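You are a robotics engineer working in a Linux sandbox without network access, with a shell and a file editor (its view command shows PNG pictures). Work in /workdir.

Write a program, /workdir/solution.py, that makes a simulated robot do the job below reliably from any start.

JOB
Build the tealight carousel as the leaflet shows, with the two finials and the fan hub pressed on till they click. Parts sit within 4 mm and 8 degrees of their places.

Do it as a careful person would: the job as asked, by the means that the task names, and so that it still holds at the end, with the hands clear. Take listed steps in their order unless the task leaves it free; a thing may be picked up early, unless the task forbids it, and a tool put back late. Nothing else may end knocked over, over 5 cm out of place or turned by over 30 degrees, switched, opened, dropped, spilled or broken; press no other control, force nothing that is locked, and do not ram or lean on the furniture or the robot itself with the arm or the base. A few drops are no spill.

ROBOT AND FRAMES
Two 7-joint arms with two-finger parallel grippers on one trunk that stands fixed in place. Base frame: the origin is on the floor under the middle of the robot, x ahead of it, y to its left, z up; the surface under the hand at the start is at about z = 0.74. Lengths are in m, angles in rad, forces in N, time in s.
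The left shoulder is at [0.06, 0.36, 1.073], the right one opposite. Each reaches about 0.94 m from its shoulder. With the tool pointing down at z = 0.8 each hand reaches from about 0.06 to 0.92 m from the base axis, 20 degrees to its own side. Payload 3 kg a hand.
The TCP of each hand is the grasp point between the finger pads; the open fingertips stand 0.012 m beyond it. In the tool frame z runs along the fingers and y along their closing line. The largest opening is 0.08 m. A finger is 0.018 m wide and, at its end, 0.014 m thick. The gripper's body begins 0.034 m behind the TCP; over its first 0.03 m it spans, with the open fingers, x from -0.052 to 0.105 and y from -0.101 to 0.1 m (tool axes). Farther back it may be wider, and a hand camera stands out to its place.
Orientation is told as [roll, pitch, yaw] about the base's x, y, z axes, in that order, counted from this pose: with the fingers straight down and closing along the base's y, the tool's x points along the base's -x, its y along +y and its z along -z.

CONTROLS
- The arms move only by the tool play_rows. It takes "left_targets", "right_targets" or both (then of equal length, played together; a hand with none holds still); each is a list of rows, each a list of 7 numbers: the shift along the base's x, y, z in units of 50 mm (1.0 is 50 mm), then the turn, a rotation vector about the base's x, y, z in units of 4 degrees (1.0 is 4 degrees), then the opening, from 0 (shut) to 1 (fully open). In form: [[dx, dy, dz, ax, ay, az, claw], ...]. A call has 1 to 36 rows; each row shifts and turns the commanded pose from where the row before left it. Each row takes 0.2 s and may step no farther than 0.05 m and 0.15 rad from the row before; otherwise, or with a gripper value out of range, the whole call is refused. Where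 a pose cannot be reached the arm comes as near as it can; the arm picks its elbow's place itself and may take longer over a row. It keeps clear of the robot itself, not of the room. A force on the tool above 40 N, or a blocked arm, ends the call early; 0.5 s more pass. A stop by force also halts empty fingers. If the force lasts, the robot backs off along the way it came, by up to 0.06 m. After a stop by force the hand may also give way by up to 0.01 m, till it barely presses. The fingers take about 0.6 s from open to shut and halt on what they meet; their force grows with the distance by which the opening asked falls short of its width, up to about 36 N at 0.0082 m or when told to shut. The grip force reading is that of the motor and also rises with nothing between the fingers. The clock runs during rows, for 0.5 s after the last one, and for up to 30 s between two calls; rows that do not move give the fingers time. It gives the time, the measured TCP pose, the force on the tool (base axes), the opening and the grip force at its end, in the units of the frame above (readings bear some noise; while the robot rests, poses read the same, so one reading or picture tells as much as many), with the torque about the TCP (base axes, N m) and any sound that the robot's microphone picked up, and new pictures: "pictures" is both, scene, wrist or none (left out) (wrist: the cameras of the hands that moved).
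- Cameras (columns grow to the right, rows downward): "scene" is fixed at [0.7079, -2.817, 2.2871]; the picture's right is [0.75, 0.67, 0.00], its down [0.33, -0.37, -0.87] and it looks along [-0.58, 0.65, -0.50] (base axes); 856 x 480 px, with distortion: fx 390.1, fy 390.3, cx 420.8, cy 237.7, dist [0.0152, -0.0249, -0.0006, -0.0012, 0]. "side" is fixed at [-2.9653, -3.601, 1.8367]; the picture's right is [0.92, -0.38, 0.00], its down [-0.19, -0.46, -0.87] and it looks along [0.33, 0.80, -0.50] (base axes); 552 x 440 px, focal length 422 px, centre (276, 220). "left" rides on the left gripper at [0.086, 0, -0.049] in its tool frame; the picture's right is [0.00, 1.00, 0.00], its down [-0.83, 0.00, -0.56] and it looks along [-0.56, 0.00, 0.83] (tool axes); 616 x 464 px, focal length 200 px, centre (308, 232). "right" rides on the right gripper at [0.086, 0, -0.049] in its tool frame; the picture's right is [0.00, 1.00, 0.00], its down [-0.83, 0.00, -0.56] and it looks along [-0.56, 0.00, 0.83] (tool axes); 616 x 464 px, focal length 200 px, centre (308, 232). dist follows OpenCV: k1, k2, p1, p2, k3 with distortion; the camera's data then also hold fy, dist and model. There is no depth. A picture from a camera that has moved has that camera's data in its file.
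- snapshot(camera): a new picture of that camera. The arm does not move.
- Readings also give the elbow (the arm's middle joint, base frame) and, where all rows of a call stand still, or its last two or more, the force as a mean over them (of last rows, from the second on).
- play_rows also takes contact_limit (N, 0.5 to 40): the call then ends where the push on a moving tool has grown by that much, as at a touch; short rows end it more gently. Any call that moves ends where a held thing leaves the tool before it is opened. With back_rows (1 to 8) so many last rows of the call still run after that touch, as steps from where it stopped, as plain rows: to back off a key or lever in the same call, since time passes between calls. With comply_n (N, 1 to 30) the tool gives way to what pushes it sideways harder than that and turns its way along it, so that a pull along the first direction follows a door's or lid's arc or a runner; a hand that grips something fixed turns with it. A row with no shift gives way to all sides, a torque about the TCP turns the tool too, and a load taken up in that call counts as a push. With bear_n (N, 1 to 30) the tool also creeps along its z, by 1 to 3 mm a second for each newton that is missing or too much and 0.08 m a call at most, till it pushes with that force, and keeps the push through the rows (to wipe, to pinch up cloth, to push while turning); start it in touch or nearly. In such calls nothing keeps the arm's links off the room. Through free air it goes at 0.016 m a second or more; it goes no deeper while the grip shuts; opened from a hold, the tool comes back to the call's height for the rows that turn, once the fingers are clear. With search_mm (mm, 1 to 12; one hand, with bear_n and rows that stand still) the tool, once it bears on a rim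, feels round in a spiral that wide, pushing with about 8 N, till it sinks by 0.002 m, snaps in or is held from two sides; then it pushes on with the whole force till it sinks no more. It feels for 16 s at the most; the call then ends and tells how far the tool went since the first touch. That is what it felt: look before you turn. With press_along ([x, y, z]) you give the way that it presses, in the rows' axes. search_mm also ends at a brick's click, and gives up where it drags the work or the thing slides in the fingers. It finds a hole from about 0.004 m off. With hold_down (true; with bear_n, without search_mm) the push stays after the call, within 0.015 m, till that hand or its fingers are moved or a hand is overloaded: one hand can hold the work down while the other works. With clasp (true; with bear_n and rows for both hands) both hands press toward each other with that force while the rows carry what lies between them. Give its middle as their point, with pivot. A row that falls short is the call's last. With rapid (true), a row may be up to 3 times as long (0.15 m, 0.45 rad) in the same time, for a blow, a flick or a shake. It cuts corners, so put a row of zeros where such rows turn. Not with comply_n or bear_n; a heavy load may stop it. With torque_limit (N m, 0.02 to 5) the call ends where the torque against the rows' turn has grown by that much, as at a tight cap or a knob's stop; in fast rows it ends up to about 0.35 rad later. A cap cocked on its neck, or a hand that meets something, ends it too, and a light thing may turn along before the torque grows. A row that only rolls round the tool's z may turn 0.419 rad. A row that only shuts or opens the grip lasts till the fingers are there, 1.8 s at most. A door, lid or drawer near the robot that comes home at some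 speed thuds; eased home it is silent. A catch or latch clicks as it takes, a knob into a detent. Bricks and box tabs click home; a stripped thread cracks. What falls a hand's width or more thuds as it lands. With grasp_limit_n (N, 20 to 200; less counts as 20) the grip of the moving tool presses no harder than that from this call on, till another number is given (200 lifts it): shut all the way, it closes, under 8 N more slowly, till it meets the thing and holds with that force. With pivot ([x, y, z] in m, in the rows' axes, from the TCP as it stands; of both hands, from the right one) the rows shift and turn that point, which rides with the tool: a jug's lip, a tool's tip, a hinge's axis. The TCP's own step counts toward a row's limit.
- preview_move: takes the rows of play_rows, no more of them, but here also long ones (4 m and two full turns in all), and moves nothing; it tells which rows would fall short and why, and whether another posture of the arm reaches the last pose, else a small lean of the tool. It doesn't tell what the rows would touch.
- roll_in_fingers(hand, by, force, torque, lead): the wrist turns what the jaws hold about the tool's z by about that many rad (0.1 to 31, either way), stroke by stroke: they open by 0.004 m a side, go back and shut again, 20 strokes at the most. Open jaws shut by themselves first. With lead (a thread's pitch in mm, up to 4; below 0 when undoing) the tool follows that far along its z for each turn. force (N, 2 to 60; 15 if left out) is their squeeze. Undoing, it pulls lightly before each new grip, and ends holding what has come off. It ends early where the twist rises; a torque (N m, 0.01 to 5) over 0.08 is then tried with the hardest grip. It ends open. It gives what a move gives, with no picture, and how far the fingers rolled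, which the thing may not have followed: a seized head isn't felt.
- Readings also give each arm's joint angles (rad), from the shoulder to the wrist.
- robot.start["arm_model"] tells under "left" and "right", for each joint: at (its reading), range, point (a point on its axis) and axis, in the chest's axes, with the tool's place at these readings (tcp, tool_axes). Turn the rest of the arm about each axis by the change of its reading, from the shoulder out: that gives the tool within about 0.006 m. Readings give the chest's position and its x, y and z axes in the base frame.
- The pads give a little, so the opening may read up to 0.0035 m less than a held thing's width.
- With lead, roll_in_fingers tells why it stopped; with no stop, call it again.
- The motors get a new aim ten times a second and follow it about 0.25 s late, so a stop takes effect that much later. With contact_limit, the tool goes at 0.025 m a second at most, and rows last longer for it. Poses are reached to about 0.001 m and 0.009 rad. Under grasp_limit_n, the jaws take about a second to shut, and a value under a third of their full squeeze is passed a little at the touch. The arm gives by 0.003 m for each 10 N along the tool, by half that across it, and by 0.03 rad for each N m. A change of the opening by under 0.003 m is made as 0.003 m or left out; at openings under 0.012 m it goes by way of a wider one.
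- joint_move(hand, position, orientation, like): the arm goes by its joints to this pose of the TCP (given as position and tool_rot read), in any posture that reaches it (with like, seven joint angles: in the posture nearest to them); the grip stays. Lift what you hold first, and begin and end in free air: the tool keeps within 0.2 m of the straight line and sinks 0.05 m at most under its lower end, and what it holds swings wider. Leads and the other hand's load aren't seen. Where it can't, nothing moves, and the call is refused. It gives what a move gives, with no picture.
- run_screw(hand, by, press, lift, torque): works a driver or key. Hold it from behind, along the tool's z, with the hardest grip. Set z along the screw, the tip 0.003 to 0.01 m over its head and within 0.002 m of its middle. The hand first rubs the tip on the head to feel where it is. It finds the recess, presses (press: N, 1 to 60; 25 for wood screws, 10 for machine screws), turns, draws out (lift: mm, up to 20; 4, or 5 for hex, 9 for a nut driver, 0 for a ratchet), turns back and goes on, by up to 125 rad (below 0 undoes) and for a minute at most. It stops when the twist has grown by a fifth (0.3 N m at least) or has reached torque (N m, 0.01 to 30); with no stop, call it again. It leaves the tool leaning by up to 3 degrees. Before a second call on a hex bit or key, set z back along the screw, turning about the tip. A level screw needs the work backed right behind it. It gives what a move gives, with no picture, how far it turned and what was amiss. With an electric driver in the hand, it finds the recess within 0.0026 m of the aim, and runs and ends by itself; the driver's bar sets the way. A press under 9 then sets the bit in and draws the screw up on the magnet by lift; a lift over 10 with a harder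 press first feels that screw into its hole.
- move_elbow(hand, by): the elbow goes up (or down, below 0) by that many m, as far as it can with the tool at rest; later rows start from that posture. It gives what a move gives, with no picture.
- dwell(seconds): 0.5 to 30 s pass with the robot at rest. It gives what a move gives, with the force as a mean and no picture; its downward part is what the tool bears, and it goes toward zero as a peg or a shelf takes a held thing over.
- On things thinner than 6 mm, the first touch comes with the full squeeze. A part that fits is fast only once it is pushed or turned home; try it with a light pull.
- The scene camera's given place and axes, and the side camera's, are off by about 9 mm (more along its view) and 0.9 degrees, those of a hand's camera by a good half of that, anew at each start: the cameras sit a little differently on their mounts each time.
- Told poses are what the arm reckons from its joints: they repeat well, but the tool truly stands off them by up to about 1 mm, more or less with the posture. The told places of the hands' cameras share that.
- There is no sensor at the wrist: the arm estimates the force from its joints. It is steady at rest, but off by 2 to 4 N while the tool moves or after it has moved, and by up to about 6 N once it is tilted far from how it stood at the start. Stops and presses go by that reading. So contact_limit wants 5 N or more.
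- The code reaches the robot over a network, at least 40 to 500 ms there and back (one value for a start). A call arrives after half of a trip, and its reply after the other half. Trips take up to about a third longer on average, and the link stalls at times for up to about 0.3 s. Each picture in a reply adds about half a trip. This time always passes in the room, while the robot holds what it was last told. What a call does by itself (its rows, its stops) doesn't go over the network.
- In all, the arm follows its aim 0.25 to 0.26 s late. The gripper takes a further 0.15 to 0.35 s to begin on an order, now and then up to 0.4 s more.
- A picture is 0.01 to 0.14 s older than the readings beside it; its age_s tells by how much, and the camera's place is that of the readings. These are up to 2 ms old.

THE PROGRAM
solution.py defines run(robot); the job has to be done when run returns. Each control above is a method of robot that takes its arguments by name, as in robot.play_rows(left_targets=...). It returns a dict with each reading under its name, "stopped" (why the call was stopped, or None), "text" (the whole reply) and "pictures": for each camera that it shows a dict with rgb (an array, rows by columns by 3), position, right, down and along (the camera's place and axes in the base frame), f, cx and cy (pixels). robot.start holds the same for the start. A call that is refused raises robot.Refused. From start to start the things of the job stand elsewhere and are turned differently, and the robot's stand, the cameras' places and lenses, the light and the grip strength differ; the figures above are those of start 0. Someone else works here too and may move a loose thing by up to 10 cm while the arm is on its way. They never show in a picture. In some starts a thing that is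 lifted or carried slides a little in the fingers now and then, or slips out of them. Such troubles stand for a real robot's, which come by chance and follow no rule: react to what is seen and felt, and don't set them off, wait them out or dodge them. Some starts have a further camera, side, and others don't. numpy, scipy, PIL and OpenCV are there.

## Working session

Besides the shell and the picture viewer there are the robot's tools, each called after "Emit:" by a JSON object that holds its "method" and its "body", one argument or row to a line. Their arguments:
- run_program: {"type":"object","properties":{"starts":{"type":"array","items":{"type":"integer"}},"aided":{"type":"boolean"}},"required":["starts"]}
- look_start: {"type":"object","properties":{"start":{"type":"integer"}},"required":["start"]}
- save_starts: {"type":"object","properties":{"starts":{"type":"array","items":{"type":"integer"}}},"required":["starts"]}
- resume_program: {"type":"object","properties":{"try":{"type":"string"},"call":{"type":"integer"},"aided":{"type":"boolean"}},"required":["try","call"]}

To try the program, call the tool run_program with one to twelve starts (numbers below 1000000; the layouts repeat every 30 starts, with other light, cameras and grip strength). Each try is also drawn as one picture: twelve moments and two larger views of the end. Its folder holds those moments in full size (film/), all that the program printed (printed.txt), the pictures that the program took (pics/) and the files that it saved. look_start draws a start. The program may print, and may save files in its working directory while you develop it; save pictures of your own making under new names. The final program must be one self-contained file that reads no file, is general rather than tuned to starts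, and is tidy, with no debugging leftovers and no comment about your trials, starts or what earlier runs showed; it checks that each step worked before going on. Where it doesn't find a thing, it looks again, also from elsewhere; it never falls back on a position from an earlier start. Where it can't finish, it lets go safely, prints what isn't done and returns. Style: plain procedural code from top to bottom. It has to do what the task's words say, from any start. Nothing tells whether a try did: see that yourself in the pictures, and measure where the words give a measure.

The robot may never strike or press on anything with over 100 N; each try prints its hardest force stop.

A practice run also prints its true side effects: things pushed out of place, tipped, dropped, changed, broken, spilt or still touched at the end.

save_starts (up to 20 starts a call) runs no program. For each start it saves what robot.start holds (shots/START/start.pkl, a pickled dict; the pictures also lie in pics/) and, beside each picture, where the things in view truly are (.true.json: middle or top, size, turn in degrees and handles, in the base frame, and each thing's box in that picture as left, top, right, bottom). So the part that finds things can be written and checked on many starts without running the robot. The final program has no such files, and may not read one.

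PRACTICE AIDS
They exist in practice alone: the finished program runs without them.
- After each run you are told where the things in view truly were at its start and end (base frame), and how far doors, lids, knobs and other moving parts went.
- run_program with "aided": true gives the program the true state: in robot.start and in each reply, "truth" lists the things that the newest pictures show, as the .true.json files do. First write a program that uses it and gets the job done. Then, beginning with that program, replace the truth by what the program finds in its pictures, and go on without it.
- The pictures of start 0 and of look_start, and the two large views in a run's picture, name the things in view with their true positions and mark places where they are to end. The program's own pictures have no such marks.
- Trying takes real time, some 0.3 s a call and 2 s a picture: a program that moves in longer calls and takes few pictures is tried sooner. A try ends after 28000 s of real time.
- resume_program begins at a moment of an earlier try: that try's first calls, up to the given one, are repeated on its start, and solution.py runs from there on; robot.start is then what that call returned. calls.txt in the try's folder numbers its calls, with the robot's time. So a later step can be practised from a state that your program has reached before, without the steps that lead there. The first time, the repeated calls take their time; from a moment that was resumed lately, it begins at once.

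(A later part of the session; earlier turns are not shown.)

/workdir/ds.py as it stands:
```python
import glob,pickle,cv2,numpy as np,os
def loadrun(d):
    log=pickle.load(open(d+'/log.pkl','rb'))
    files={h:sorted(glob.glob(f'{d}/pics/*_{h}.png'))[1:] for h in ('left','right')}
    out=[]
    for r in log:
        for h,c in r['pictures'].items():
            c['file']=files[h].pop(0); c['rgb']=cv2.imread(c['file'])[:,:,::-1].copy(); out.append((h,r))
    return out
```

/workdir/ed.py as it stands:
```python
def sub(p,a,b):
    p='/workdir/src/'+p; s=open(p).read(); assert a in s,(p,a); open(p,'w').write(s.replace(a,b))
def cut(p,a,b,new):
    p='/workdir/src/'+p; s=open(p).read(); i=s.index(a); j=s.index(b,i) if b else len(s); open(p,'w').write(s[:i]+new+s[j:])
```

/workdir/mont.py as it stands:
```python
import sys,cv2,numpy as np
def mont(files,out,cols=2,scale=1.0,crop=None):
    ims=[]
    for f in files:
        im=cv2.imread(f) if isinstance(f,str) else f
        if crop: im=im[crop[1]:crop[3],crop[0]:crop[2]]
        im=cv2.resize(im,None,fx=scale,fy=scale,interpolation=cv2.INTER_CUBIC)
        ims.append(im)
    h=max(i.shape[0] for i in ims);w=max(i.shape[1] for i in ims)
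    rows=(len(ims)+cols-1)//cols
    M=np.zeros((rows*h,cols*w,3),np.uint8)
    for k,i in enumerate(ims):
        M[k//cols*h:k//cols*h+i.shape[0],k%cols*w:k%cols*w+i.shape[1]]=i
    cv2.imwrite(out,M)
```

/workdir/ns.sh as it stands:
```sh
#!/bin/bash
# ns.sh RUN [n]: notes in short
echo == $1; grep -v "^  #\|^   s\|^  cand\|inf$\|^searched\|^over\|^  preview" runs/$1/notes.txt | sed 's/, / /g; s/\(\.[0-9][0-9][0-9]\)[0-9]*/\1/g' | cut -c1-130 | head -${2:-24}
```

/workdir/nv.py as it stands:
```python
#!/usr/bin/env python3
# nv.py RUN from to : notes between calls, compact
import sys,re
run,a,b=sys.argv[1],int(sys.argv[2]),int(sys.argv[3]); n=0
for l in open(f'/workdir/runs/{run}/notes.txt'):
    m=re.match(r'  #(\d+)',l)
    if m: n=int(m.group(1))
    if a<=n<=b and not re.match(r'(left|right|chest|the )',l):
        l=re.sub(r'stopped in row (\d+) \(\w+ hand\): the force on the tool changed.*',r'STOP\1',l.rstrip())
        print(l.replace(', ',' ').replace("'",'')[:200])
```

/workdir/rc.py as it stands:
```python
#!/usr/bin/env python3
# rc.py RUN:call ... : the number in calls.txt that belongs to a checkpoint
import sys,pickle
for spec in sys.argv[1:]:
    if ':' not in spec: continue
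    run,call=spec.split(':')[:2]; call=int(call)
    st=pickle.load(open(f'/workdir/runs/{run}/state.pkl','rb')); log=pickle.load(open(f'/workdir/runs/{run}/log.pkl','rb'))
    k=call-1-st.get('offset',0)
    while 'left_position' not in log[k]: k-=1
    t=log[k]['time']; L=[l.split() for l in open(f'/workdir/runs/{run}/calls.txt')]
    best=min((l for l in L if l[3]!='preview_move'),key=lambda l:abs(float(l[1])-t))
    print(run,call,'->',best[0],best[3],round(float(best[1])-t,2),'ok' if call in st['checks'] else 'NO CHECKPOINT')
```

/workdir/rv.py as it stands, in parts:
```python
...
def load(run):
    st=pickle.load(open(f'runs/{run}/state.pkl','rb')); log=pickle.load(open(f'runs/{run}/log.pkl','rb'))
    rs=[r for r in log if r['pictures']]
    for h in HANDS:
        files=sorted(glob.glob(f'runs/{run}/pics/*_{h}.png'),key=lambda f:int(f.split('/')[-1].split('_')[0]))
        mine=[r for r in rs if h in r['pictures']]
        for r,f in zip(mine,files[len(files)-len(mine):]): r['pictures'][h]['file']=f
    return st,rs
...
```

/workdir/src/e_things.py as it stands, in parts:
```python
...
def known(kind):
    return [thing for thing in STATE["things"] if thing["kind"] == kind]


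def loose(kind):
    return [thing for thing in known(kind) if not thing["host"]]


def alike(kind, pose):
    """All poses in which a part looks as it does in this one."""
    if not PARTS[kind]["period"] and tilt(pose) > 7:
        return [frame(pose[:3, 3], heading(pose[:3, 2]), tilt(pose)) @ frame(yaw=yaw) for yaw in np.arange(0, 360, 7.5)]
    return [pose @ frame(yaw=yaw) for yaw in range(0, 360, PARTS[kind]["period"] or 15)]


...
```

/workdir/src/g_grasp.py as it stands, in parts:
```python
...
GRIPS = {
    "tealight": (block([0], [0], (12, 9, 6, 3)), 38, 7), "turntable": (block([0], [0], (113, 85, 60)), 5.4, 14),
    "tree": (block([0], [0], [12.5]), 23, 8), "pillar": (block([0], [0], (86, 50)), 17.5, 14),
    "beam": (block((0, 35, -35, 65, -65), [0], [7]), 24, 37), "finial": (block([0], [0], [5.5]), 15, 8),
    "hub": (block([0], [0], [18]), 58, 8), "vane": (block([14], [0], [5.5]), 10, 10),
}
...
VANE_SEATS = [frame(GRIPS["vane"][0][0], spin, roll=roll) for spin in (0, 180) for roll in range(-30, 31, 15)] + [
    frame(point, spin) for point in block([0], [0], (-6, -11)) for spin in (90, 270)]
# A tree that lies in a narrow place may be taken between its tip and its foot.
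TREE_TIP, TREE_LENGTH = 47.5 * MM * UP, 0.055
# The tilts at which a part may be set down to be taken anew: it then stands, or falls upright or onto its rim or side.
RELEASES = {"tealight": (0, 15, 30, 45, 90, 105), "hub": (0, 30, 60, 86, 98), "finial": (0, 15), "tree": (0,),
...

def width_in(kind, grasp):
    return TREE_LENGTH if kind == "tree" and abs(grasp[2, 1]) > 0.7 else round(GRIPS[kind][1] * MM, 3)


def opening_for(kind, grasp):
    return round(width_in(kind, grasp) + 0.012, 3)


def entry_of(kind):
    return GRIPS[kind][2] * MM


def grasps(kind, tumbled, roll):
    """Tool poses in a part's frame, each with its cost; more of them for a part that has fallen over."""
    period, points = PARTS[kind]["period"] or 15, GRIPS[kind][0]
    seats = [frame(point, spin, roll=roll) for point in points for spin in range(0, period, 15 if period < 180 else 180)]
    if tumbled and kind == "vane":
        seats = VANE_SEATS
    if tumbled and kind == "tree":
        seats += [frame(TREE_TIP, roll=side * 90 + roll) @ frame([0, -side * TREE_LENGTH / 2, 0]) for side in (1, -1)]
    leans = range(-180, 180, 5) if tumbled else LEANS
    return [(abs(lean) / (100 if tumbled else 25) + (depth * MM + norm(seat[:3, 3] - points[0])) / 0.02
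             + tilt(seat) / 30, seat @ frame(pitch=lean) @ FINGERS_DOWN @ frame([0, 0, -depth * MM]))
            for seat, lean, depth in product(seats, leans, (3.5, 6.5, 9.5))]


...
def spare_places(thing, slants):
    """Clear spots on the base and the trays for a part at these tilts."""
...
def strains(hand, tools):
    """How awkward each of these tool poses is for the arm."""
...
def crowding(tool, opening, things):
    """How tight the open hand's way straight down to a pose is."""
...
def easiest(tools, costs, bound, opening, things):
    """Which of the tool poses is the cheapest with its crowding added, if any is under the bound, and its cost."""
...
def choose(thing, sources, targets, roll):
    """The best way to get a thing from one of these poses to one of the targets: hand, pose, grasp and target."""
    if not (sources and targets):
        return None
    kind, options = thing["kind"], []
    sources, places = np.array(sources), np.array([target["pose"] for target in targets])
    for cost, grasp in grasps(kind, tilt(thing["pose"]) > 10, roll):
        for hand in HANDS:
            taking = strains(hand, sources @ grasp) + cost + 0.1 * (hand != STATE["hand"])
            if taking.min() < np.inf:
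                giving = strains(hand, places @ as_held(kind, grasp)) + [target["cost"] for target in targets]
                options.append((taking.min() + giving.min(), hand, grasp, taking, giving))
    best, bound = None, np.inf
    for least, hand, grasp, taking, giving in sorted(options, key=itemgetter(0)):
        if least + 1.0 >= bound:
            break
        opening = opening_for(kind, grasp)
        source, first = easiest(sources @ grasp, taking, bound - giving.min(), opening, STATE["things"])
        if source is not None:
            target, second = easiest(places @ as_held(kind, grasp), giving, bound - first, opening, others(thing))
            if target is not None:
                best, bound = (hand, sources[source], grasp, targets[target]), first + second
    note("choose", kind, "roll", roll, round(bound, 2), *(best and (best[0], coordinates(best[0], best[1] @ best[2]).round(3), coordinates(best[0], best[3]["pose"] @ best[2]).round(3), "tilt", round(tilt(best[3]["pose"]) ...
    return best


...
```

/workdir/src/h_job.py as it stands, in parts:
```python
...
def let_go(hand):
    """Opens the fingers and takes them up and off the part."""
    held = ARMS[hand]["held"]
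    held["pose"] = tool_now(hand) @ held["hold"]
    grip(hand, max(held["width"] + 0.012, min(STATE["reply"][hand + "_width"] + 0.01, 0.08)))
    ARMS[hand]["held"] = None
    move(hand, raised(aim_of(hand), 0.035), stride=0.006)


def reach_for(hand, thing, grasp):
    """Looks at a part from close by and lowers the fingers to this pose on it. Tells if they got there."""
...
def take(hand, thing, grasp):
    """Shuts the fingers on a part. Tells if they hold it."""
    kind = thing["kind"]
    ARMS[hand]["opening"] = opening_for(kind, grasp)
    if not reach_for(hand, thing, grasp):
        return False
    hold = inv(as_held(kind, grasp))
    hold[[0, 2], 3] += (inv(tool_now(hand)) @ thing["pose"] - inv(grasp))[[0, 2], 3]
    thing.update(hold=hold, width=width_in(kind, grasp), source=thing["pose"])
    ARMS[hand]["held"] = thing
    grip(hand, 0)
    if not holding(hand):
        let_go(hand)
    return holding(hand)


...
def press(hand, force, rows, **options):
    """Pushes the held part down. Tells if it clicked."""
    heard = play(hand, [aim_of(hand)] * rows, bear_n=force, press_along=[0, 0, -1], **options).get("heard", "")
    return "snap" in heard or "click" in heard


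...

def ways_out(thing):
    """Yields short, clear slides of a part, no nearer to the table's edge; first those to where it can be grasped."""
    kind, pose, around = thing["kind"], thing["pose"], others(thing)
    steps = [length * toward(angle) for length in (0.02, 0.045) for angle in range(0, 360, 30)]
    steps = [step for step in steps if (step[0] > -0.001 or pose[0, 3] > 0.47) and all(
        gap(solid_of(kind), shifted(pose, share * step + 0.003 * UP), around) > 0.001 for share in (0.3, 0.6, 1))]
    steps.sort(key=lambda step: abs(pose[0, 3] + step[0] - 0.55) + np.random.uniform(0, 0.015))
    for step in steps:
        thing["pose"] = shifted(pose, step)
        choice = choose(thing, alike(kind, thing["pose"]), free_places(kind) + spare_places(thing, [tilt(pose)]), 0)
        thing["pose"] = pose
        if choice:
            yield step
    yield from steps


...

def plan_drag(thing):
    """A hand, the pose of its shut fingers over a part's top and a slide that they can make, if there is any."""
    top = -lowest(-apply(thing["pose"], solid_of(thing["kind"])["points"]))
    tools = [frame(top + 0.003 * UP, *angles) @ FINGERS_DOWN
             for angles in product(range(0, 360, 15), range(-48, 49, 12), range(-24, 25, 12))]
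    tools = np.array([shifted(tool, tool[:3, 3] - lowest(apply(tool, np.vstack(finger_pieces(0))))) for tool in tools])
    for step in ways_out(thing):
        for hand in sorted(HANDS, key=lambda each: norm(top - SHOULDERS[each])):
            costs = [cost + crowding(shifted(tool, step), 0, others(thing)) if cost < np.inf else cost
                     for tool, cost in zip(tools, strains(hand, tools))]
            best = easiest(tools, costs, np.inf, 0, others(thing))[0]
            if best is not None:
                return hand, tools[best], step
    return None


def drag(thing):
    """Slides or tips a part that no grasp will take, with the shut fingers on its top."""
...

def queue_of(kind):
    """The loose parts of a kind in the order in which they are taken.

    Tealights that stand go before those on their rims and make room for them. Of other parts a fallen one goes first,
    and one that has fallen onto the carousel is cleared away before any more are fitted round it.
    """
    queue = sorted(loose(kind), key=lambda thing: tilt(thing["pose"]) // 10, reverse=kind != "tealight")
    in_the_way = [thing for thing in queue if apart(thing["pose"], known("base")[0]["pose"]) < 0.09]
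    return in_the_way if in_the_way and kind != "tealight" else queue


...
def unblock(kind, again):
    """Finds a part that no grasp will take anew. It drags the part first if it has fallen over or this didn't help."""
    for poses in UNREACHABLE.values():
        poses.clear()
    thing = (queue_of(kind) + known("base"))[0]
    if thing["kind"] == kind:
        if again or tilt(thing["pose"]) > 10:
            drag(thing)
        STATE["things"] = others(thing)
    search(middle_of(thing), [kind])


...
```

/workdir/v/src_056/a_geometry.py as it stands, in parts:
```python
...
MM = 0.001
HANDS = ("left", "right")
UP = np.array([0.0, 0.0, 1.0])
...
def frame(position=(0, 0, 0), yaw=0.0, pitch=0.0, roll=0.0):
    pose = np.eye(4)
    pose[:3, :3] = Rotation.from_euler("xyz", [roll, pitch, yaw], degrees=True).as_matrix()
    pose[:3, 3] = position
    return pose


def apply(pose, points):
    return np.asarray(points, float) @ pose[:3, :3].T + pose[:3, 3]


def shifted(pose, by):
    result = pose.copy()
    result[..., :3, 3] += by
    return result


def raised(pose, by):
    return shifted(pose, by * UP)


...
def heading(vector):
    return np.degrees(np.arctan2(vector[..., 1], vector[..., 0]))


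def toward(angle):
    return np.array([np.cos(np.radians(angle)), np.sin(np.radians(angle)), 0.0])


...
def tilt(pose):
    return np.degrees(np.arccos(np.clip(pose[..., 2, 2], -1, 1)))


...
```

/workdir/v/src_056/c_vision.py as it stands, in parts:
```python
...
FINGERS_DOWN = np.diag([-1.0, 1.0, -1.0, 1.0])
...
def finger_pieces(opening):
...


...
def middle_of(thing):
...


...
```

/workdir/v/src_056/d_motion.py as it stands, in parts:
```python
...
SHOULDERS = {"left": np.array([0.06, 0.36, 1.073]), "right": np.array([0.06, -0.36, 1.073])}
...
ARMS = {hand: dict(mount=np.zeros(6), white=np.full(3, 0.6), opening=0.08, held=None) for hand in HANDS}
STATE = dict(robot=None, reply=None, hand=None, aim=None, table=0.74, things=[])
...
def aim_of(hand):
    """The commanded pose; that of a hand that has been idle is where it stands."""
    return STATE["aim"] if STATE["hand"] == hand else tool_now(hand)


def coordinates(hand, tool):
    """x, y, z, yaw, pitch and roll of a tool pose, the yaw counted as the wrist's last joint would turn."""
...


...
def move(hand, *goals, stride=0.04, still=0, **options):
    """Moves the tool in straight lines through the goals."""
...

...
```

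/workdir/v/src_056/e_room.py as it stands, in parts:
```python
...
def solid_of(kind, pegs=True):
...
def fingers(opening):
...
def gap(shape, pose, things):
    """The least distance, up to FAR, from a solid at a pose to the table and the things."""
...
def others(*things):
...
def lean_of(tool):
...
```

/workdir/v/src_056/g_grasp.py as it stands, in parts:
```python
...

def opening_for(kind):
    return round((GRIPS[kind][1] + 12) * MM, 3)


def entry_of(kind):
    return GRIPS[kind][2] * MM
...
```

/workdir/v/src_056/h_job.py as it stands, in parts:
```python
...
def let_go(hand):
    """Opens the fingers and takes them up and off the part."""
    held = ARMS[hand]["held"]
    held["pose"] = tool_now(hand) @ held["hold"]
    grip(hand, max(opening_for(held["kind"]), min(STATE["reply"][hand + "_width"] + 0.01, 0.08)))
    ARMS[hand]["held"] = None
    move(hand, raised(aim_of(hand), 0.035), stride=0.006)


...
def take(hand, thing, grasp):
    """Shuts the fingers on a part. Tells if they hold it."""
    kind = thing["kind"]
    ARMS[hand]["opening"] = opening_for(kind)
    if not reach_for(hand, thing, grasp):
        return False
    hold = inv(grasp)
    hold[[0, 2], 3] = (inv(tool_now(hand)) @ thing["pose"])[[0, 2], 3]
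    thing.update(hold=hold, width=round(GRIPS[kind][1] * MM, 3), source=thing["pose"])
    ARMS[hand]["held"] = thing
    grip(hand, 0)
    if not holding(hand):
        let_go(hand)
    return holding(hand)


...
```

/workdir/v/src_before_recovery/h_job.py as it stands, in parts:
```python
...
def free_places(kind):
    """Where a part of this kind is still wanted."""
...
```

```bash
cd /workdir && kill -- -$(cat /tmp/bash_jobs.1000/ded18890e8bb/pid); cat > t48.py <<'EOF'
from rv import *
import dev
dev.note=lambda *a:None
st=pickle.load(open('runs/057_start191/state.pkl','rb'))
for call in (273,358,385,409,422,435):
    arms,state=pickle.loads(st['checks'][call]); ARMS.update(arms); STATE.update(state)
    th=max(loose('tree'),key=lambda x:tilt(x['pose'])); P=th['pose']
    floor=apply(P,solid_of('tree')['points'])[:,2].min()
    print(call,'tilt %.0f'%tilt(P),'lowest %.1f tip %.1f foot %.1f'%((floor-STATE['table'])/MM,(apply(P,TREE_TIP)[2]-STATE['table'])/MM,(apply(P,-8*MM*UP)[2]-STATE['table'])/MM))
    src=np.array(alike('tree',P)); res=[]
    for roll in (0,11,-11):
        for c,g in grasps('tree',True,roll):
            if width_in('tree',g)<.05: continue
            T=src@g
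            ok=np.isfinite(np.minimum(strains('left',T),strains('right',T)))&(lean_of(T)<35)
            if abs(g[1,2])>0.1 and roll==0: continue
            for t in T[ok][:2]:
                res.append((gap(fingers(.067),t,STATE['things'])/MM,gap(fingers(.067),t,[])/MM,gap(fingers(.067),t,[th])/MM,gap(solid_of('palm'),t,STATE['things'])/MM,roll,*coordinates('right',t)[3:]))
    res=np.array(res); print(res[np.argsort(-np.minimum(res[:,0],res[:,3]-3.6))[:2]].round(1))
EOF
python3 t48.py
```

```text
273 tilt 104 lowest 34.8 tip 38.8 foot 52.5
[[ -0.5  27.    5.4   5.5  11.   33.3 -26.3  15.7]
 [ -0.6  27.    5.1   5.5  11.  213.3  26.3 -15.7]]
358 tilt 98 lowest 2.1 tip 9.0 foot 17.1
[[ 0.2  1.   1.   4.7 11.  80.5  9.1  9.8]
 [ 0.7  1.9  1.9  3.3 11.  79.8  6.6  8.3]]
385 tilt 107 lowest 1.6 tip 4.7 foot 20.8
[[ -4.2  -4.2  -4.2   3.7   0.   93.3   0.   16.9]
 [ -4.3  -3.8  -3.8   0.3 -11.  -75.5   0.6 -15.2]]
409 tilt 100 lowest 1.8 tip 8.0 foot 17.2
[[-0.3  1.2  1.2  8.5 11.  90.3  1.8  9.5]
 [-0.5  0.3  0.3  8.8 11.  90.9  4.4 10.9]]
422 tilt 93 lowest 2.4 tip 12.3 foot 15.1
[[-0.3  8.1  5.9 11.  11.  90.5  0.5  2.8]
 [-0.3  5.1  5.1  8.  11.  90.5  0.5  2.8]]Traceback (most recent call last):
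  File "/workdir/t48.py", line 6, in <module>
    arms,state=pickle.loads(st['checks'][call]); ARMS.update(arms); STATE.update(state)
                            ~~~~~~~~~~~~^^^^^^
KeyError: 435
```

```bash
cd /workdir && cat > t48.py <<'EOF'
from rv import *
import dev
dev.note=lambda *a:None
st=pickle.load(open('runs/057_start191/state.pkl','rb'))
for call in (273,358,385,409,422):
    arms,state=pickle.loads(st['checks'][call]); ARMS.update(arms); STATE.update(state)
    th=max(loose('tree'),key=lambda x:tilt(x['pose'])); P=th['pose']
    tip=apply(P,TREE_TIP); h=heading(P[:3,2]); res=[]
    near=[t for t in STATE['things'] if t['kind'] in('base','tray','turntable','tealight','tree')]
    for side,lean,depth,dyaw in product((0,-4,4),range(-45,46,15),(6.5,9.5),(0,-8,8)):
        t=frame(tip,h+90+dyaw)@frame([side*MM,.0275,0],pitch=lean)@FINGERS_DOWN@frame([0,0,-depth*MM])
        res.append((gap(fingers(.067),t,near)/MM,gap(fingers(.067),t,[])/MM,gap(solid_of('palm'),t,STATE['things'])/MM,side,lean,depth,dyaw))
    res=np.array(res); sc=np.minimum(res[:,0],res[:,2]-3.6); print(call,(sc>1.4).sum(),((sc>1.4)&(res[:,3]==0)&(res[:,6]==0)).sum()); print(res[np.argsort(-sc)[:3]].round(1))
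EOF
python3 t48.py
```

```text
273 0 0
[[ -4.   30.    3.3  -4.  -30.    9.5   8. ]
 [ -4.9  30.   -0.7  -4.  -30.    9.5   0. ]
 [ -4.9  30.    0.3   0.  -30.    9.5   8. ]]
358 2 0
[[ 3.2  5.8  6.8 -4.   0.   9.5  0. ]
 [ 1.5  5.8  6.8 -4.   0.   9.5 -8. ]
 [ 1.   3.4  5.1 -4.  15.   9.5 -8. ]]
385 0 0
[[ 0.4  1.5  2.5 -4.   0.   9.5  0. ]
 [-0.9  1.5  2.5  0.   0.   9.5 -8. ]
 [ 1.5  1.5  2.5 -4.   0.   9.5 -8. ]]
409 1 0
[[ 2.4  4.8  5.8 -4.   0.   9.5 -8. ]
 [-0.7  4.8  5.8  0.   0.   9.5 -8. ]
 [ 1.8  1.8  2.8 -4.   0.   6.5 -8. ]]
422 2 0
[[ 2.1  6.1  7.2 -4.   0.   6.5 -8. ]
 [ 2.1  9.1 10.2 -4.   0.   9.5 -8. ]
 [ 0.8  3.9  3.8 -4.  15.   6.5 -8. ]]
```

```bash
cd /workdir && grep -n "SAY" runs/057_start191/notes.txt; ./nv.py 057_start191 359 373 | grep -v "^choose\|cand\|shown" | cut -c1-170; ./nv.py 057_start191 386 398 | grep -v "^choose\|cand\|shown" | cut -c1-170
```

```text
203:SAY setback tealight at call 167 shunt
316:SAY setback tree at call 259 
578:SAY drag tree at call 370 [-0.045, 0.0, 0.0]
664:SAY drag tree at call 394 [-0.045, 0.0, 0.0]
  #360 p l 29  t=853.0 [0.3302 0.5503 1.0503] [0.2 0.0 0.2] F [1.9 -2.4 2.4] w 0.08 0.0
  #361 m l 0 {hand: left by: 0.2} t=855.3 [0.3308 0.5497 1.0501] [0.1 0.1 0.1] F [-0.4 -1.4 1.3] w 0.08 0.0  {left hand out of reach approached as far as the arm can: row
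  #363 p r 32  t=863.4 [0.6358 0.052 0.8784] [-11.9 -0.1 75.2] F [-0.8 0.1 0.4] w 0.0 24.5
  #364 p r 2  t=864.6 [0.6358 0.0518 0.8784] [-11.9 -0.1 75.2] F [-0.7 -0.6 -0.5] w 0.0 23.9    PIC87
  #366 p r 9  t=867.7 [0.6483 -0.0234 0.8238] [-11.9 -0.1 75.3] F [-2.5 -0.4 -0.2] w 0.0 23.8
  #367 p r 2  t=869.0 [0.6482 -0.0238 0.8235] [-11.9 -0.1 75.2] F [-2.3 -1.6 -0.8] w 0.0 24.5    PIC88
locate tree 2 0.58 [-0.0 -0.1 0.9 0.7 -0.1 0.9] [0.6258 -0.0207 0.756] tilt 98.3
  #369 p r 5  t=871.8 [0.6476 -0.0234 0.8139] [-11.8 -0.6 75.8] F [0.1 -1.0 0.2] w 0.0 24.2
  #370 p r 6 {contact_limit: 7} t=873.8 [0.648 -0.0238 0.7836] [-11.7 -0.6 75.7] F [-0.5 -1.2 -0.3] w 0.0 23.6
SAY drag tree at call 370 [-0.045 0.0 0.0]
  #371 p r 8 {bear_n: 6 press_along: [0 0 -1]} t=876.2 [0.6485 -0.0236 0.779] [-11.7 -0.6 75.7] F [-2.8 -1.8 5.7] w 0.0 24.5
  #372 p r 26 {bear_n: 6 press_along: [0 0 -1]} t=882.3 [0.5959 -0.0236 0.7588] [-11.9 -0.8 75.8] F [0.9 -0.5 -0.5] w 0.0 24.0
  #373 p r 5  t=884.1 [0.5957 -0.0239 0.7982] [-11.9 -0.8 75.8] F [-2.1 -0.2 -3.2] w 0.0 24.3
  #387 p r 23  t=946.7 [0.6209 0.051 0.8689] [-11.8 0.1 89.9] F [-2.0 0.5 -1.4] w 0.0 24.2
  #388 p r 2  t=948.0 [0.6209 0.0505 0.8685] [-11.8 0.1 89.9] F [-1.7 -0.6 -0.7] w 0.0 24.5    PIC93
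  #390 p r 9  t=951.2 [0.6529 -0.0199 0.8238] [-11.8 0.1 89.9] F [-0.3 -1.8 -0.8] w 0.0 24.2
  #391 p r 2  t=952.4 [0.6529 -0.0199 0.824] [-11.8 0.1 89.9] F [-1.0 -1.7 -0.8] w 0.0 24.5    PIC94
locate tree 2 0.63 [-0.2 0.1 -2.2 0.1 -3.9 -0.5] [0.6298 -0.0217 0.7555] tilt 103.1
  #393 p r 5  t=954.8 [0.6518 -0.02 0.8133] [-15.9 -0.1 89.4] F [0.2 -0.1 1.7] w 0.0 24.6
  #394 p r 6 {contact_limit: 7} t=956.8 [0.651 -0.0195 0.7835] [-15.9 -0.1 89.4] F [-2.0 0.1 -0.1] w 0.0 24.0
SAY drag tree at call 394 [-0.045 0.0 0.0]
  #395 p r 8 {bear_n: 6 press_along: [0 0 -1]} t=959.2 [0.6517 -0.019 0.7799] [-15.9 -0.1 89.4] F [-3.0 -3.4 5.8] w 0.0 23.7
  #396 p r 26 {bear_n: 6 press_along: [0 0 -1]} t=965.3 [0.599 -0.0193 0.7573] [-16.0 -0.1 89.8] F [-2.2 -0.9 -1.3] w 0.0 24.4
  #397 p r 5  t=967.2 [0.5993 -0.0201 0.7963] [-15.9 -0.1 89.9] F [-0.3 -0.2 -1.5] w 0.0 23.8
```

```bash
cd /workdir && cat > e1.py <<'EOF'
from ed import *
g='g_grasp.py'; h='h_job.py'
cut(g,'# A tree that lies in a narrow place','# The tilts at which','')
cut(g,'def width_in(kind, grasp):','def entry_of','''def opening_for(kind):
    return round((GRIPS[kind][1] + 12) * MM, 3)


''')
cut(g,'    seats = [frame(point, spin, roll=roll) for point in points','    leans = range','''    seats = VANE_SEATS if tumbled and kind == "vane" else [
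        frame(point, spin, roll=roll) for point in points for spin in range(0, period, 180 if period >= 180 else 15)]
''')
sub(g,'''        opening = opening_for(kind, grasp)
''','')
sub(g,'''    kind, options = thing["kind"], []
''','''    kind, opening, options = thing["kind"], opening_for(thing["kind"]), []
''')
sub(h,'''held["width"] + 0.012, min(''','''opening_for(held["kind"]), min(''')
sub(h,'opening_for(kind, grasp)','opening_for(kind)')
sub(h,'width=width_in(kind, grasp)','width=round(GRIPS[kind][1] * MM, 3)')
cut(h,'def ways_out(thing):','def queue_of','''def rolls(thing):
    """Whether a part lies on its round side, so that it would slip from under a finger."""
    return thing["kind"] in ("tree", "pillar", "finial") and tilt(thing["pose"]) > 45


def ways_out(thing):
    """Yields short, clear slides of a part that keep off the table's edge; first those to where it can be grasped."""
    kind, pose, around = thing["kind"], thing["pose"], others(thing)
    lengths = (0.045, 0.08) if rolls(thing) else (0.02, 0.045)
    steps = [length * toward(angle) for length in lengths for angle in range(0, 360, 15 if rolls(thing) else 30)]
    steps = [step for step in steps if (step[0] > -0.001 or pose[0, 3] + step[0] > 0.425) and all(
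        gap(solid_of(kind), shifted(pose, share * step + 0.003 * UP), around) > -0.002 * rolls(thing) + 0.001
        for share in (0.3, 0.6, 1))]
    steps.sort(key=lambda step: abs(pose[0, 3] + step[0] - 0.55) + np.random.uniform(0, 0.015))
    for step in steps:
        thing["pose"] = shifted(pose, step)
        choice = choose(thing, alike(kind, thing["pose"]), free_places(kind) + spare_places(thing, [tilt(pose)]), 0)
        thing["pose"] = pose
        if choice:
            yield step
    yield from steps


def lowest(points):
    return points[points[:, 2] < points[:, 2].min() + 0.001].mean(axis=0)


def shut_fingers(point, yaws):
    """Poses of the shut fingers with their lowest corner at a point."""
    tools = [frame(point, *angles) @ FINGERS_DOWN for angles in product(yaws, range(-48, 49, 12), range(-24, 25, 12))]
    return np.array([shifted(tool, point - lowest(apply(tool, np.vstack(finger_pieces(0))))) for tool in tools])


def approaches(thing, step):
    """Poses of the shut fingers from which to slide a part by a step: behind it if it rolls, else over its top."""
    points = apply(thing["pose"], solid_of(thing["kind"])["points"])
    if not rolls(thing):
        return shut_fingers(0.003 * UP - lowest(-points), range(0, 360, 15))
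    middle, ahead = middle_of(thing), step / norm(step)
    behind = middle - (np.max((middle - points) @ ahead) + 0.02) * ahead
    tools = shut_fingers(lowest(points) + 0.005 * UP, heading(step) + np.arange(0, 360, 90))
    tools[:, :2, 3] = behind[:2] - 0.012 * tools[:, :2, 2]
    return tools


def plan_slide(thing):
    """A hand, the pose of its shut fingers at a part and a slide that they can make, if there is any."""
    for step in ways_out(thing):
        tools = approaches(thing, step)
        for hand in sorted(HANDS, key=lambda each: norm(middle_of(thing) - SHOULDERS[each])):
            costs = strains(hand, tools)
            for share in (0.4, 0.8, 1.15):
                costs = [cost + crowding(shifted(tool, share * step), 0, others(thing)) if cost < np.inf else cost
                         for tool, cost in zip(tools, costs)]
            best = easiest(tools, costs, np.inf, 0, STATE["things"])[0]
            if best is not None:
                return hand, tools[best], 1.15 * step
    return None


def slide(thing):
    """Pushes, drags or tips a part that no grasp will take, with the shut fingers."""
    choice = plan_slide(thing)
    if choice is None:
        return
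    hand, tool, step = choice
    ARMS[hand]["opening"] = 0
    if reach_for(hand, thing, inv(thing["pose"]) @ tool):
        say("slide", thing["kind"], "at call", len(LOG) + OFFSET[0], step.round(3))  #DEV
        if rolls(thing):
            move(hand, shifted(aim_of(hand), step), stride=0.004, contact_limit=8)
        else:
            press(hand, 6, 8)
            move(hand, shifted(aim_of(hand), step), stride=0.002, bear_n=6, press_along=[0, 0, -1])
        move(hand, raised(aim_of(hand), 0.04), stride=0.01)


''')
sub(h,'It drags the part first','It slides the part first')
sub(h,'            drag(thing)','            slide(thing)')
EOF
python3 e1.py && rm e1.py && awk 'length>120 && !/#DEV/' src/*.py
cat > t48.py <<'EOF'
from rv import *
import dev,multiprocessing as mp
dev.note=lambda *a:None
st=pickle.load(open('runs/057_start191/state.pkl','rb'))
def one(call):
    arms,state=pickle.loads(st['checks'][call]); ARMS.update(arms); STATE.update(state)
    th=max(loose('tree'),key=lambda x:tilt(x['pose'])); t=time.time(); r=plan_slide(th)
    return '%d axis %.0f '%(call,heading(th['pose'][:3,2]))+(r and '%s %s step %s'%(r[0],((coordinates(r[0],r[1])-np.r_[known('base')[0]['pose'][:3,3],0,0,0])/[MM,MM,MM,1,1,1]).round(),(r[2]/MM).round()) or 'NONE')+' %.0fs'%(time.time()-t)
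if __name__=='__main__':
    with mp.Pool(2) as p:
        for l in p.imap(one,(273,358,385,409,422)): print(l,flush=True)
EOF
timeout 560 python3 t48.py
```

```text
273 axis -38 left [ 24. -12.  40. -45.  24.  24.] step [-65. -65.   0.] 24s
358 axis 0 NONE 10s
385 axis 3 NONE 6s
409 axis 11 NONE 10s
422 axis 12 NONE 7s
```

```bash
cd /workdir && cat > t49.py <<'EOF'
from rv import *
import dev
dev.note=lambda *a:None
dev.choose=lambda *a:None
st=pickle.load(open('runs/057_start191/state.pkl','rb'))
for call in (358,422):
    arms,state=pickle.loads(st['checks'][call]); ARMS.update(arms); STATE.update(state)
    th=max(loose('tree'),key=lambda x:tilt(x['pose'])); B=known('base')[0]['pose'][:3,3]; T=known('tray')[0]['pose']
    print(call,'tray yaw %.1f'%heading(T[:,0]),'edge',(apply(T,[0,.13,0])-B)/MM,(apply(T,[0,-.13,0])-B)/MM,'hub',(known('hub')[0]['pose'][:3,3]-B)/MM)
    for step in ways_out(th):
        tools=approaches(th,step); best=None
        for t in tools:
            g=[min(gap(fingers(0),shifted(t,s*step),others(th)) for s in (0,.4,.8,1.15))/MM,min(gap(solid_of('palm'),shifted(t,s*step),others(th)) for s in (0,.4,.8,1.15))/MM]
            sc=min(g[0],g[1]-3.6)
            if best is None or sc>best[0]: best=(sc,g,t)
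        t=best[2]; print('  ',(step/MM).round(),np.round(best[1],1),((coordinates('right',t)-np.r_[B,0,0,0])/[MM,MM,MM,1,1,1]).round(),[(o['kind'],round(min(gap(solid_of('palm'),shifted(t,s*step),[o]) for s in (0,.4,.8,1.15))/MM)) for o in others(th) if min(gap(solid_of('palm'),shifted(t,s*step),[o]) for s in (0,.4,.8,1.15))<.008])
EOF
python3 t49.py
```

```text
358 tray yaw -0.6 edge [ -16.69 -125.71   -1.91] [ -19.46 -385.7    -1.91] hub [   1.83 -177.79   -1.16]
   [-77.  21.   0.] [-1.7 -3.5] [  19. -115.    6.   75.   12.  -24.] [('base', -3), ('turntable', 6), ('pillar', 5), ('tealight', -1)]
   [-80.   0.   0.] [-0.9  6.3] [  23. -109.    3.   90.    0.  -12.] [('hub', 6)]
   [-45.   0.   0.] [-0.9  6.3] [  23. -109.    3.   90.    0.  -12.] [('hub', 6)]
   [-43.  12.   0.] [-1.7 -3.5] [  19. -115.    6.   75.   12.  -24.] [('base', -3), ('turntable', 6), ('pillar', 5), ('tealight', -1)]
422 tray yaw -0.6 edge [ -16.69 -125.71   -1.91] [ -19.46 -385.7    -1.91] hub [   1.83 -177.79   -1.16]
   [-80.   0.   0.] [-0.3  6.7] [  40. -109.    3.   90.    0.  -12.] [('hub', 7), ('pillar', 8)]
   [-45.   0.   0.] [-0.3  6.6] [  40. -109.    3.   90.    0.  -12.] [('hub', 7), ('pillar', 7)]
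   [45.  0.  0.] [-0.3  7.3] [ -55. -109.    3.   90.    0.  -12.] [('hub', 7)]
   [80.  0.  0.] [-0.3  3.3] [ -50. -109.    3.   90.    0.   12.] [('hub', 7), ('pillar', 3)]
```

```bash
cd /workdir && cat > e1.py <<'EOF'
from ed import *
h='h_job.py'
sub(h,'''    tools[:, :2, 3] = behind[:2] - 0.012 * tools[:, :2, 2]
    return tools
''','''    tools[:, :2, 3] = behind[:2] - 0.012 * tools[:, :2, 2]
    return np.vstack([shifted(tools, aside * np.cross(UP, ahead)) for aside in (0, 0.004, -0.004)])
''')
cut(h,'    lengths = (0.045, 0.08) if rolls','    steps.sort','''    lengths, fan, least = ((0.045, 0.08), 15, -0.001) if rolls(thing) else ((0.02, 0.045), 30, 0.001)
    steps = [length * toward(angle) for length in lengths for angle in range(0, 360, fan)]
    steps = [step for step in steps if (step[0] > -0.001 or pose[0, 3] + step[0] > 0.425) and all(
        gap(solid_of(kind), shifted(pose, share * step + 0.003 * UP), around) > least for share in (0.3, 0.6, 1))]
''')
EOF
python3 e1.py && rm e1.py && timeout 560 python3 t48.py
```

```text
273 axis -38 left [ 24. -15.  40. -60.  24.  24.] step [-80. -46.   0.] 42s
358 axis 0 right [  23. -110.    4.   90.   12.  -12.] step [-92.   0.   0.] 10s
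385 axis 3 NONE 8s
409 axis 11 right [  39. -111.    4.   90.   12.  -12.] step [-92.   0.   0.] 9s
422 axis 12 right [  40. -111.    5.   90.   12.  -12.] step [-92.   0.   0.] 9s
```

```bash
cd /workdir && sed -i 's/for aside in (0, 0.004, -0.004)\])/for aside in MM * np.arange(-6, 7, 3)])/' src/h_job.py && awk 'length>120 && !/#DEV/' src/*.py; timeout 400 python3 t48.py; ./rc.py 057_start191:273 057_start191:358 && ./build.py resume 057_start191:273 057_start191:358 x/only1.py && python3 -c "import ast;ast.parse(open('solution.py').read())"
```

```text
273 axis -38 left [ 28. -22.  39. -60.  12.  24.] step [-80. -46.   0.] 32s
358 axis 0 right [  23. -112.    3.   90.    0.  -12.] step [-92.   0.   0.] 10s
385 axis 3 right [  25. -111.    2.   90.    0.  -12.] step [-92.   0.   0.] 9s
409 axis 11 right [ -55. -112.    2.   90.    0.  -12.] step [52.  0.  0.] 13s
422 axis 12 right [ -55. -112.    3.   90.    0.  -12.] step [52.  0.  0.] 9s
057_start191 273 -> 273 play_rows 0.0 ok
057_start191 358 -> 358 play_rows 0.0 ok
```

Emit:
{"method": "resume_program", "body": {
  "try": "057_start191",
  "call": 358
}}

```text
start 191: the program ran to its end; ended at 1122 s after 107 calls; force stops 0; side effects: none; picture: runs/059_start191/film.png
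truly, at the start (base frame, m): carousel base middle [0.666, 0.086, 0.75], turned -90.0 degrees; carousel turntable middle [0.73, -0.229, 0.817], turned -91.0 degrees; green wooden tree middle [0.614, -0.163, 0.778], turned -91.0 degrees; green wooden tree middle [0.613, -0.216, 0.778], turned -91.0 degrees; green wooden tree middle [0.613, -0.269, 0.778], turned -91.0 degrees; turned pillar middle [0.762, -0.072, 0.808], turned -91.0 degrees; turned pillar middle [0.762, -0.128, 0.808], turned -91.0 degrees; cross beam middle [0.647, 0.342, 0.772], turned 3.0 degrees; fan vane middle [0.522, 0.431, 0.775], turned 93.0 degrees; fan vane middle [0.57, 0.434, 0.775], turned 93.0 degrees; fan vane middle [0.618, 0.436, 0.775], turned 93.0 degrees; fan vane middle [0.665, 0.439, 0.775], turned 93.0 degrees; fan vane middle [0.713, 0.442, 0.775], turned 93.0 degrees; fan vane middle [0.761, 0.444, 0.775], turned 93.0 degrees; cream tealight middle [0.504, 0.234, 0.758], turned 103.0 degrees; cream tealight middle [0.626, 0.259, 0.766], turned -71.0 degrees
truly, at the end (base frame, m): carousel base middle [0.668, 0.087, 0.75], turned -93.0 degrees; carousel turntable middle [0.671, 0.09, 0.819], turned -105.0 degrees; green wooden tree middle [0.64, 0.098, 0.795], turned -17.0 degrees; green wooden tree middle [0.678, 0.059, 0.795], turned 172.0 degrees; green wooden tree middle [0.691, 0.111, 0.792], turned -25.0 degrees; turned pillar middle [0.762, -0.072, 0.808], turned -91.0 degrees; turned pillar middle [0.762, -0.128, 0.808], turned -91.0 degrees; cross beam middle [0.647, 0.342, 0.772], turned 3.0 degrees; fan vane middle [0.522, 0.431, 0.775], turned 93.0 degrees; fan vane middle [0.57, 0.434, 0.775], turned 93.0 degrees; fan vane middle [0.618, 0.437, 0.775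], turned 93.0 degrees; fan vane middle [0.665, 0.439, 0.775], turned 93.0 degrees; fan vane middle [0.713, 0.442, 0.775], turned 93.0 degrees; fan vane middle [0.761, 0.444, 0.775], turned 93.0 degrees; cream tealight middle [0.727, 0.132, 0.761], turned 117.0 degrees; cream tealight middle [0.614, 0.137, 0.761], turned -73.0 degrees
enough
```

```bash
cd /workdir; ./ns.sh 059_start191 70; grep -n "contact_limit': 8" runs/059_start191/notes.txt | cut -c1-220; ls runs/059_start191/pics | tail -3
```

```text
== 059_start191
CHECKPOINT 358 tree real 250
choose tree roll 0 4.21 left [0.54 -0.255 0.775 -179.994 58.447 0.0] [0.684 0.119 0.796 -97.715 -39.279 3.467] tilt 3
choose tree roll 0 5.44 left [0.598 -0.082 0.778 -59.994 -23.447 0.0] [0.671 0.17 0.779 87.572 57.0 0.0] tilt 18
choose tree roll 0 5.55 right [0.702 -0.257 0.775 -99.994 58.447 0.0] [0.665 0.009 0.782 57.572 -22.0 0.0] tilt 18
choose tree roll 0 4.21 left [0.54 -0.255 0.775 -179.994 58.447 0.0] [0.684 0.119 0.796 -97.715 -39.279 3.467] tilt 3
choose tree roll 0 5.44 left [0.598 -0.082 0.778 -59.994 -23.447 0.0] [0.671 0.17 0.779 87.572 57.0 0.0] tilt 18
choose tree roll 0 5.55 right [0.702 -0.257 0.775 -99.994 58.447 0.0] [0.665 0.009 0.782 57.572 -22.0 0.0] tilt 18
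choose tree roll 0 4.21 left [0.54 -0.255 0.775 -179.994 58.447 0.0] [0.684 0.119 0.796 -97.715 -39.279 3.467] tilt 3
choose tree roll 0 5.44 left [0.598 -0.082 0.778 -59.994 -23.447 0.0] [0.671 0.17 0.779 87.572 57.0 0.0] tilt 18
choose tree roll 0 5.55 right [0.702 -0.257 0.775 -99.994 58.447 0.0] [0.665 0.009 0.782 57.572 -22.0 0.0] tilt 18
choose tree roll 0 4.21 left [0.54 -0.255 0.775 -179.994 58.447 0.0] [0.684 0.119 0.796 -97.715 -39.279 3.467] tilt 3
choose tree roll 0 5.44 left [0.598 -0.082 0.778 -59.994 -23.447 0.0] [0.671 0.17 0.779 87.572 57.0 0.0] tilt 18
choose tree roll 0 5.55 right [0.702 -0.257 0.775 -99.994 58.447 0.0] [0.665 0.009 0.782 57.572 -22.0 0.0] tilt 18
choose tree roll 0 4.21 left [0.54 -0.255 0.775 -179.994 58.447 0.0] [0.684 0.119 0.796 -97.715 -39.279 3.467] tilt 3
choose tree roll 0 5.44 left [0.598 -0.082 0.778 -59.994 -23.447 0.0] [0.671 0.17 0.779 87.572 57.0 0.0] tilt 18
choose tree roll 0 5.55 right [0.702 -0.257 0.775 -99.994 58.447 0.0] [0.665 0.009 0.782 57.572 -22.0 0.0] tilt 18
choose tree roll 0 4.68 right [0.561 0.0 0.757 0.006 8.447 0.0] [0.595 -0.086 0.773 80.006 8.447 0.0] tilt 98
locate tree 2 0.67 [0.3 -0.0 0.3 1.1 3.2 0.8] [0.626 -0.020 0.755] tilt 101.6
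SAY slide tree at call 370 [-0.092 0.0 0.0]
CHECKPOINT 384 tree real 340
choose tree roll 0 4.92 left [0.539 -0.255 0.775 -169.66 60.61 0.0] [0.684 0.12 0.795 -98.137 -44.269 3.749] tilt 3
choose tree roll 0 5.96 right [0.703 -0.258 0.775 -89.66 60.61 -0.0] [0.665 0.009 0.782 57.572 -27.0 0.0] tilt 18
choose tree roll 0 6.45 left [0.598 -0.081 0.779 -49.66 -30.61 0.0] [0.671 0.17 0.779 87.572 57.0 0.0] tilt 18
choose tree roll 0 4.92 left [0.539 -0.255 0.775 -169.66 60.61 0.0] [0.684 0.12 0.795 -98.137 -44.269 3.749] tilt 3
choose tree roll 0 5.96 right [0.703 -0.258 0.775 -89.66 60.61 -0.0] [0.665 0.009 0.782 57.572 -27.0 0.0] tilt 18
choose tree roll 0 6.45 left [0.598 -0.081 0.779 -49.66 -30.61 0.0] [0.671 0.17 0.779 87.572 57.0 0.0] tilt 18
choose tree roll 0 4.92 left [0.539 -0.255 0.775 -169.66 60.61 0.0] [0.684 0.12 0.795 -98.137 -44.269 3.749] tilt 3
choose tree roll 0 5.96 right [0.703 -0.258 0.775 -89.66 60.61 -0.0] [0.665 0.009 0.782 57.572 -27.0 0.0] tilt 18
choose tree roll 0 6.45 left [0.598 -0.081 0.779 -49.66 -30.61 0.0] [0.671 0.17 0.779 87.572 57.0 0.0] tilt 18
choose tree roll 0 4.92 left [0.539 -0.255 0.775 -169.66 60.61 0.0] [0.684 0.12 0.795 -98.137 -44.269 3.749] tilt 3
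choose tree roll 24 4.38 left [0.577 0.005 0.762 -114.428 20.316 7.246] [0.545 -0.252 0.779 -194.428 20.316 7.246] tilt 106
locate tree 2 0.71 [0.3 0.2 -0.7 1.1 6.3 2.8] [0.579 0.02 0.756] tilt 106.8
inspect tree 0.78 [1.1 3.0 -3.7 -19.5 4.2 13.8]
SAY setback tree at call 406 shunt
CHECKPOINT 421 tree real 405
choose tree roll 0 4.58 left [0.536 -0.252 0.776 -185.206 59.568 0.0] [0.684 0.12 0.795 -98.137 -44.269 3.749] tilt 3
locate tree 2 0.79 [0.6 -0.6 -0.4 3.7 1.7 0.8] [0.557 -0.254 0.773] tilt 102.6
inspect tree 0.43 [0.6 0.2 -0.9 -0.0 3.1 0.0]
locate turntable 2 0.78 [2.1 -0.1 -0.6 2.5 4.1 -7.0] [0.668 0.087 0.76] tilt 3.0
inspect tree 0.43 [-0.2 0.1 -0.8 -0.0 1.4 -0.0]
locate turntable 3 0.69 [0.1 0.1 0.1 0.1 -0.2 0.1] [0.669 0.088 0.760] tilt 3.0
inserted tree [0.980 1.038 -2.389]
locate tree 1 0.4 [1.9 3.7 -2.3 -2.9 -0.9 -0.0] [0.692 0.113 0.773] tilt 0.0
locate tree 4 0.78 [1.1 0.5 -2.5 -2.9 -0.9 -0.0] [0.691 0.110 0.772] tilt 0.0
SAY enough
58:  #371 p r 23 {'contact_limit': 8} t=879.4 [0.5988, -0.0232, 0.7582] [-8.7, -1.1, 90.8] F [-1.4, 0.0, -0.5] w 0.0 24.2    
519_left.png
522_left.json
522_left.png
```

Emit:
{"method": "resume_program", "body": {
  "try": "057_start191",
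  "call": 273
}}

```text
start 191: the program ran to its end; ended at 1084 s after 188 calls; force stops 0; side effects: none; picture: runs/060_start191/film.png
truly, at the start (base frame, m): carousel base middle [0.666, 0.086, 0.75], turned -90.0 degrees; carousel turntable middle [0.73, -0.229, 0.817], turned -91.0 degrees; green wooden tree middle [0.614, -0.163, 0.778], turned -91.0 degrees; green wooden tree middle [0.613, -0.216, 0.778], turned -91.0 degrees; green wooden tree middle [0.613, -0.269, 0.778], turned -91.0 degrees; turned pillar middle [0.762, -0.072, 0.808], turned -91.0 degrees; turned pillar middle [0.762, -0.128, 0.808], turned -91.0 degrees; cross beam middle [0.647, 0.342, 0.772], turned 3.0 degrees; fan vane middle [0.522, 0.431, 0.775], turned 93.0 degrees; fan vane middle [0.57, 0.434, 0.775], turned 93.0 degrees; fan vane middle [0.618, 0.436, 0.775], turned 93.0 degrees; fan vane middle [0.665, 0.439, 0.775], turned 93.0 degrees; fan vane middle [0.713, 0.442, 0.775], turned 93.0 degrees; fan vane middle [0.761, 0.444, 0.775], turned 93.0 degrees; cream tealight middle [0.504, 0.234, 0.758], turned 103.0 degrees; cream tealight middle [0.626, 0.259, 0.766], turned -71.0 degrees
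truly, at the end (base frame, m): carousel base middle [0.668, 0.087, 0.75], turned -93.0 degrees; carousel turntable middle [0.668, 0.087, 0.819], turned -99.0 degrees; green wooden tree middle [0.637, 0.092, 0.794], turned -9.0 degrees; green wooden tree middle [0.679, 0.058, 0.794], turned 169.0 degrees; green wooden tree middle [0.687, 0.111, 0.794], turned 83.0 degrees; turned pillar middle [0.762, -0.072, 0.808], turned -91.0 degrees; turned pillar middle [0.762, -0.128, 0.808], turned -91.0 degrees; cross beam middle [0.647, 0.342, 0.772], turned 3.0 degrees; fan vane middle [0.522, 0.431, 0.775], turned 93.0 degrees; fan vane middle [0.57, 0.434, 0.775], turned 93.0 degrees; fan vane middle [0.618, 0.437, 0.775], turned 93.0 degrees; fan vane middle [0.665, 0.439, 0.775], turned 93.0 degrees; fan vane middle [0.713, 0.442, 0.775], turned 93.0 degrees; fan vane middle [0.761, 0.444, 0.775], turned 93.0 degrees; cream tealight middle [0.727, 0.132, 0.761], turned 117.0 degrees; cream tealight middle [0.614, 0.137, 0.761], turned -73.0 degrees
enough
```

```bash
cd /workdir; ./ns.sh 060_start191 700 | grep -v "^choose" | head -40
```

```text
== 060_start191
CHECKPOINT 273 tree real 165
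locate tree 2 0.67 [0.2 0.1 -0.0 1.6 2.8 1.1] [0.650 0.077 0.789] tilt 107.5
SAY slide tree at call 282 [-0.08 -0.046 0.0]
CHECKPOINT 296 tree real 296
locate tree 2 0.93 [-0.3 -0.5 1.0 0.0 0.0 0.0] [0.613 -0.163 0.758] tilt 0.0
inspect tree 0.71 [0.2 -0.2 0.2 -0.2 0.6 -0.0]
locate turntable 2 0.94 [-0.3 -0.2 -0.0 2.3 -2.3 -3.3] [0.667 0.087 0.760] tilt 2.8
inspect tree 0.7 [-0.1 -0.0 -0.3 0.1 -0.8 0.0]
locate turntable 3 0.95 [0.1 -0.0 0.0 0.0 -0.0 0.1] [0.668 0.087 0.760] tilt 2.8
inserted tree [0.21 1.030 -1.174]
locate tree 1 0.65 [-0.3 0.7 -0.4 -2.0 1.9 -0.0] [0.636 0.091 0.773] tilt 0.0
CHECKPOINT 326 tree real 342
locate tree 2 0.93 [-0.4 -0.5 0.8 0.0 0.0 0.0] [0.613 -0.215 0.758] tilt 0.0
inspect tree 0.74 [0.5 -0.0 -0.2 0.3 1.2 0.1]
locate turntable 2 0.97 [-0.9 0.7 0.0 -1.9 -1.1 -0.9] [0.667 0.088 0.760] tilt 3.1
inspect tree 0.72 [0.0 -0.1 -0.1 -0.1 -0.1 -0.0]
locate turntable 3 0.98 [-0.1 0.1 -0.0 0.0 0.0 -0.1] [0.666 0.088 0.760] tilt 3.0
inserted tree [1.395 -0.386 -2.204]
CHECKPOINT 353 tree real 382
locate tree 2 0.77 [-0.2 0.1 -1.4 -1.3 -3.8 -0.2] [0.645 -0.020 0.754] tilt 100.8
SAY slide tree at call 362 [-0.092 0.0 0.0]
CHECKPOINT 376 tree real 466
locate tree 2 0.82 [0.8 1.3 -0.4 1.1 2.2 -0.2] [0.593 0.012 0.753] tilt 98.2
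SAY slide tree at call 385 [-0.05 0.013 0.0]
CHECKPOINT 399 tree real 560
locate tree 2 0.71 [0.6 -0.6 1.7 1.4 7.9 0.9] [0.549 0.016 0.755] tilt 100.4
inspect tree 0.82 [0.1 -0.4 -0.2 0.1 -0.8 -0.0]
SAY setback tree at call 419 shunt
CHECKPOINT 431 tree real 591
locate tree 2 0.83 [0.1 -0.5 -0.7 4.5 2.9 1.3] [0.560 -0.259 0.773] tilt 101.3
inspect tree 0.53 [1.1 0.1 -1.5 0.3 5.6 -0.3]
locate turntable 2 0.88 [1.5 -0.2 -0.5 2.3 2.6 0.6] [0.668 0.087 0.76] tilt 2.4
inspect tree 0.42 [0.5 0.0 -0.8 0.1 2.9 -0.1]
locate turntable 3 0.8 [0.3 0.3 0.2 0.2 -0.2 0.1] [0.668 0.088 0.760] tilt 2.6
inserted tree [0.540 0.765 -1.360]
locate tree 1 0.51 [0.3 -0.4 -2.2 -2.6 0.7 -0.0] [0.687 0.112 0.773] tilt 0.0
SAY enough
```

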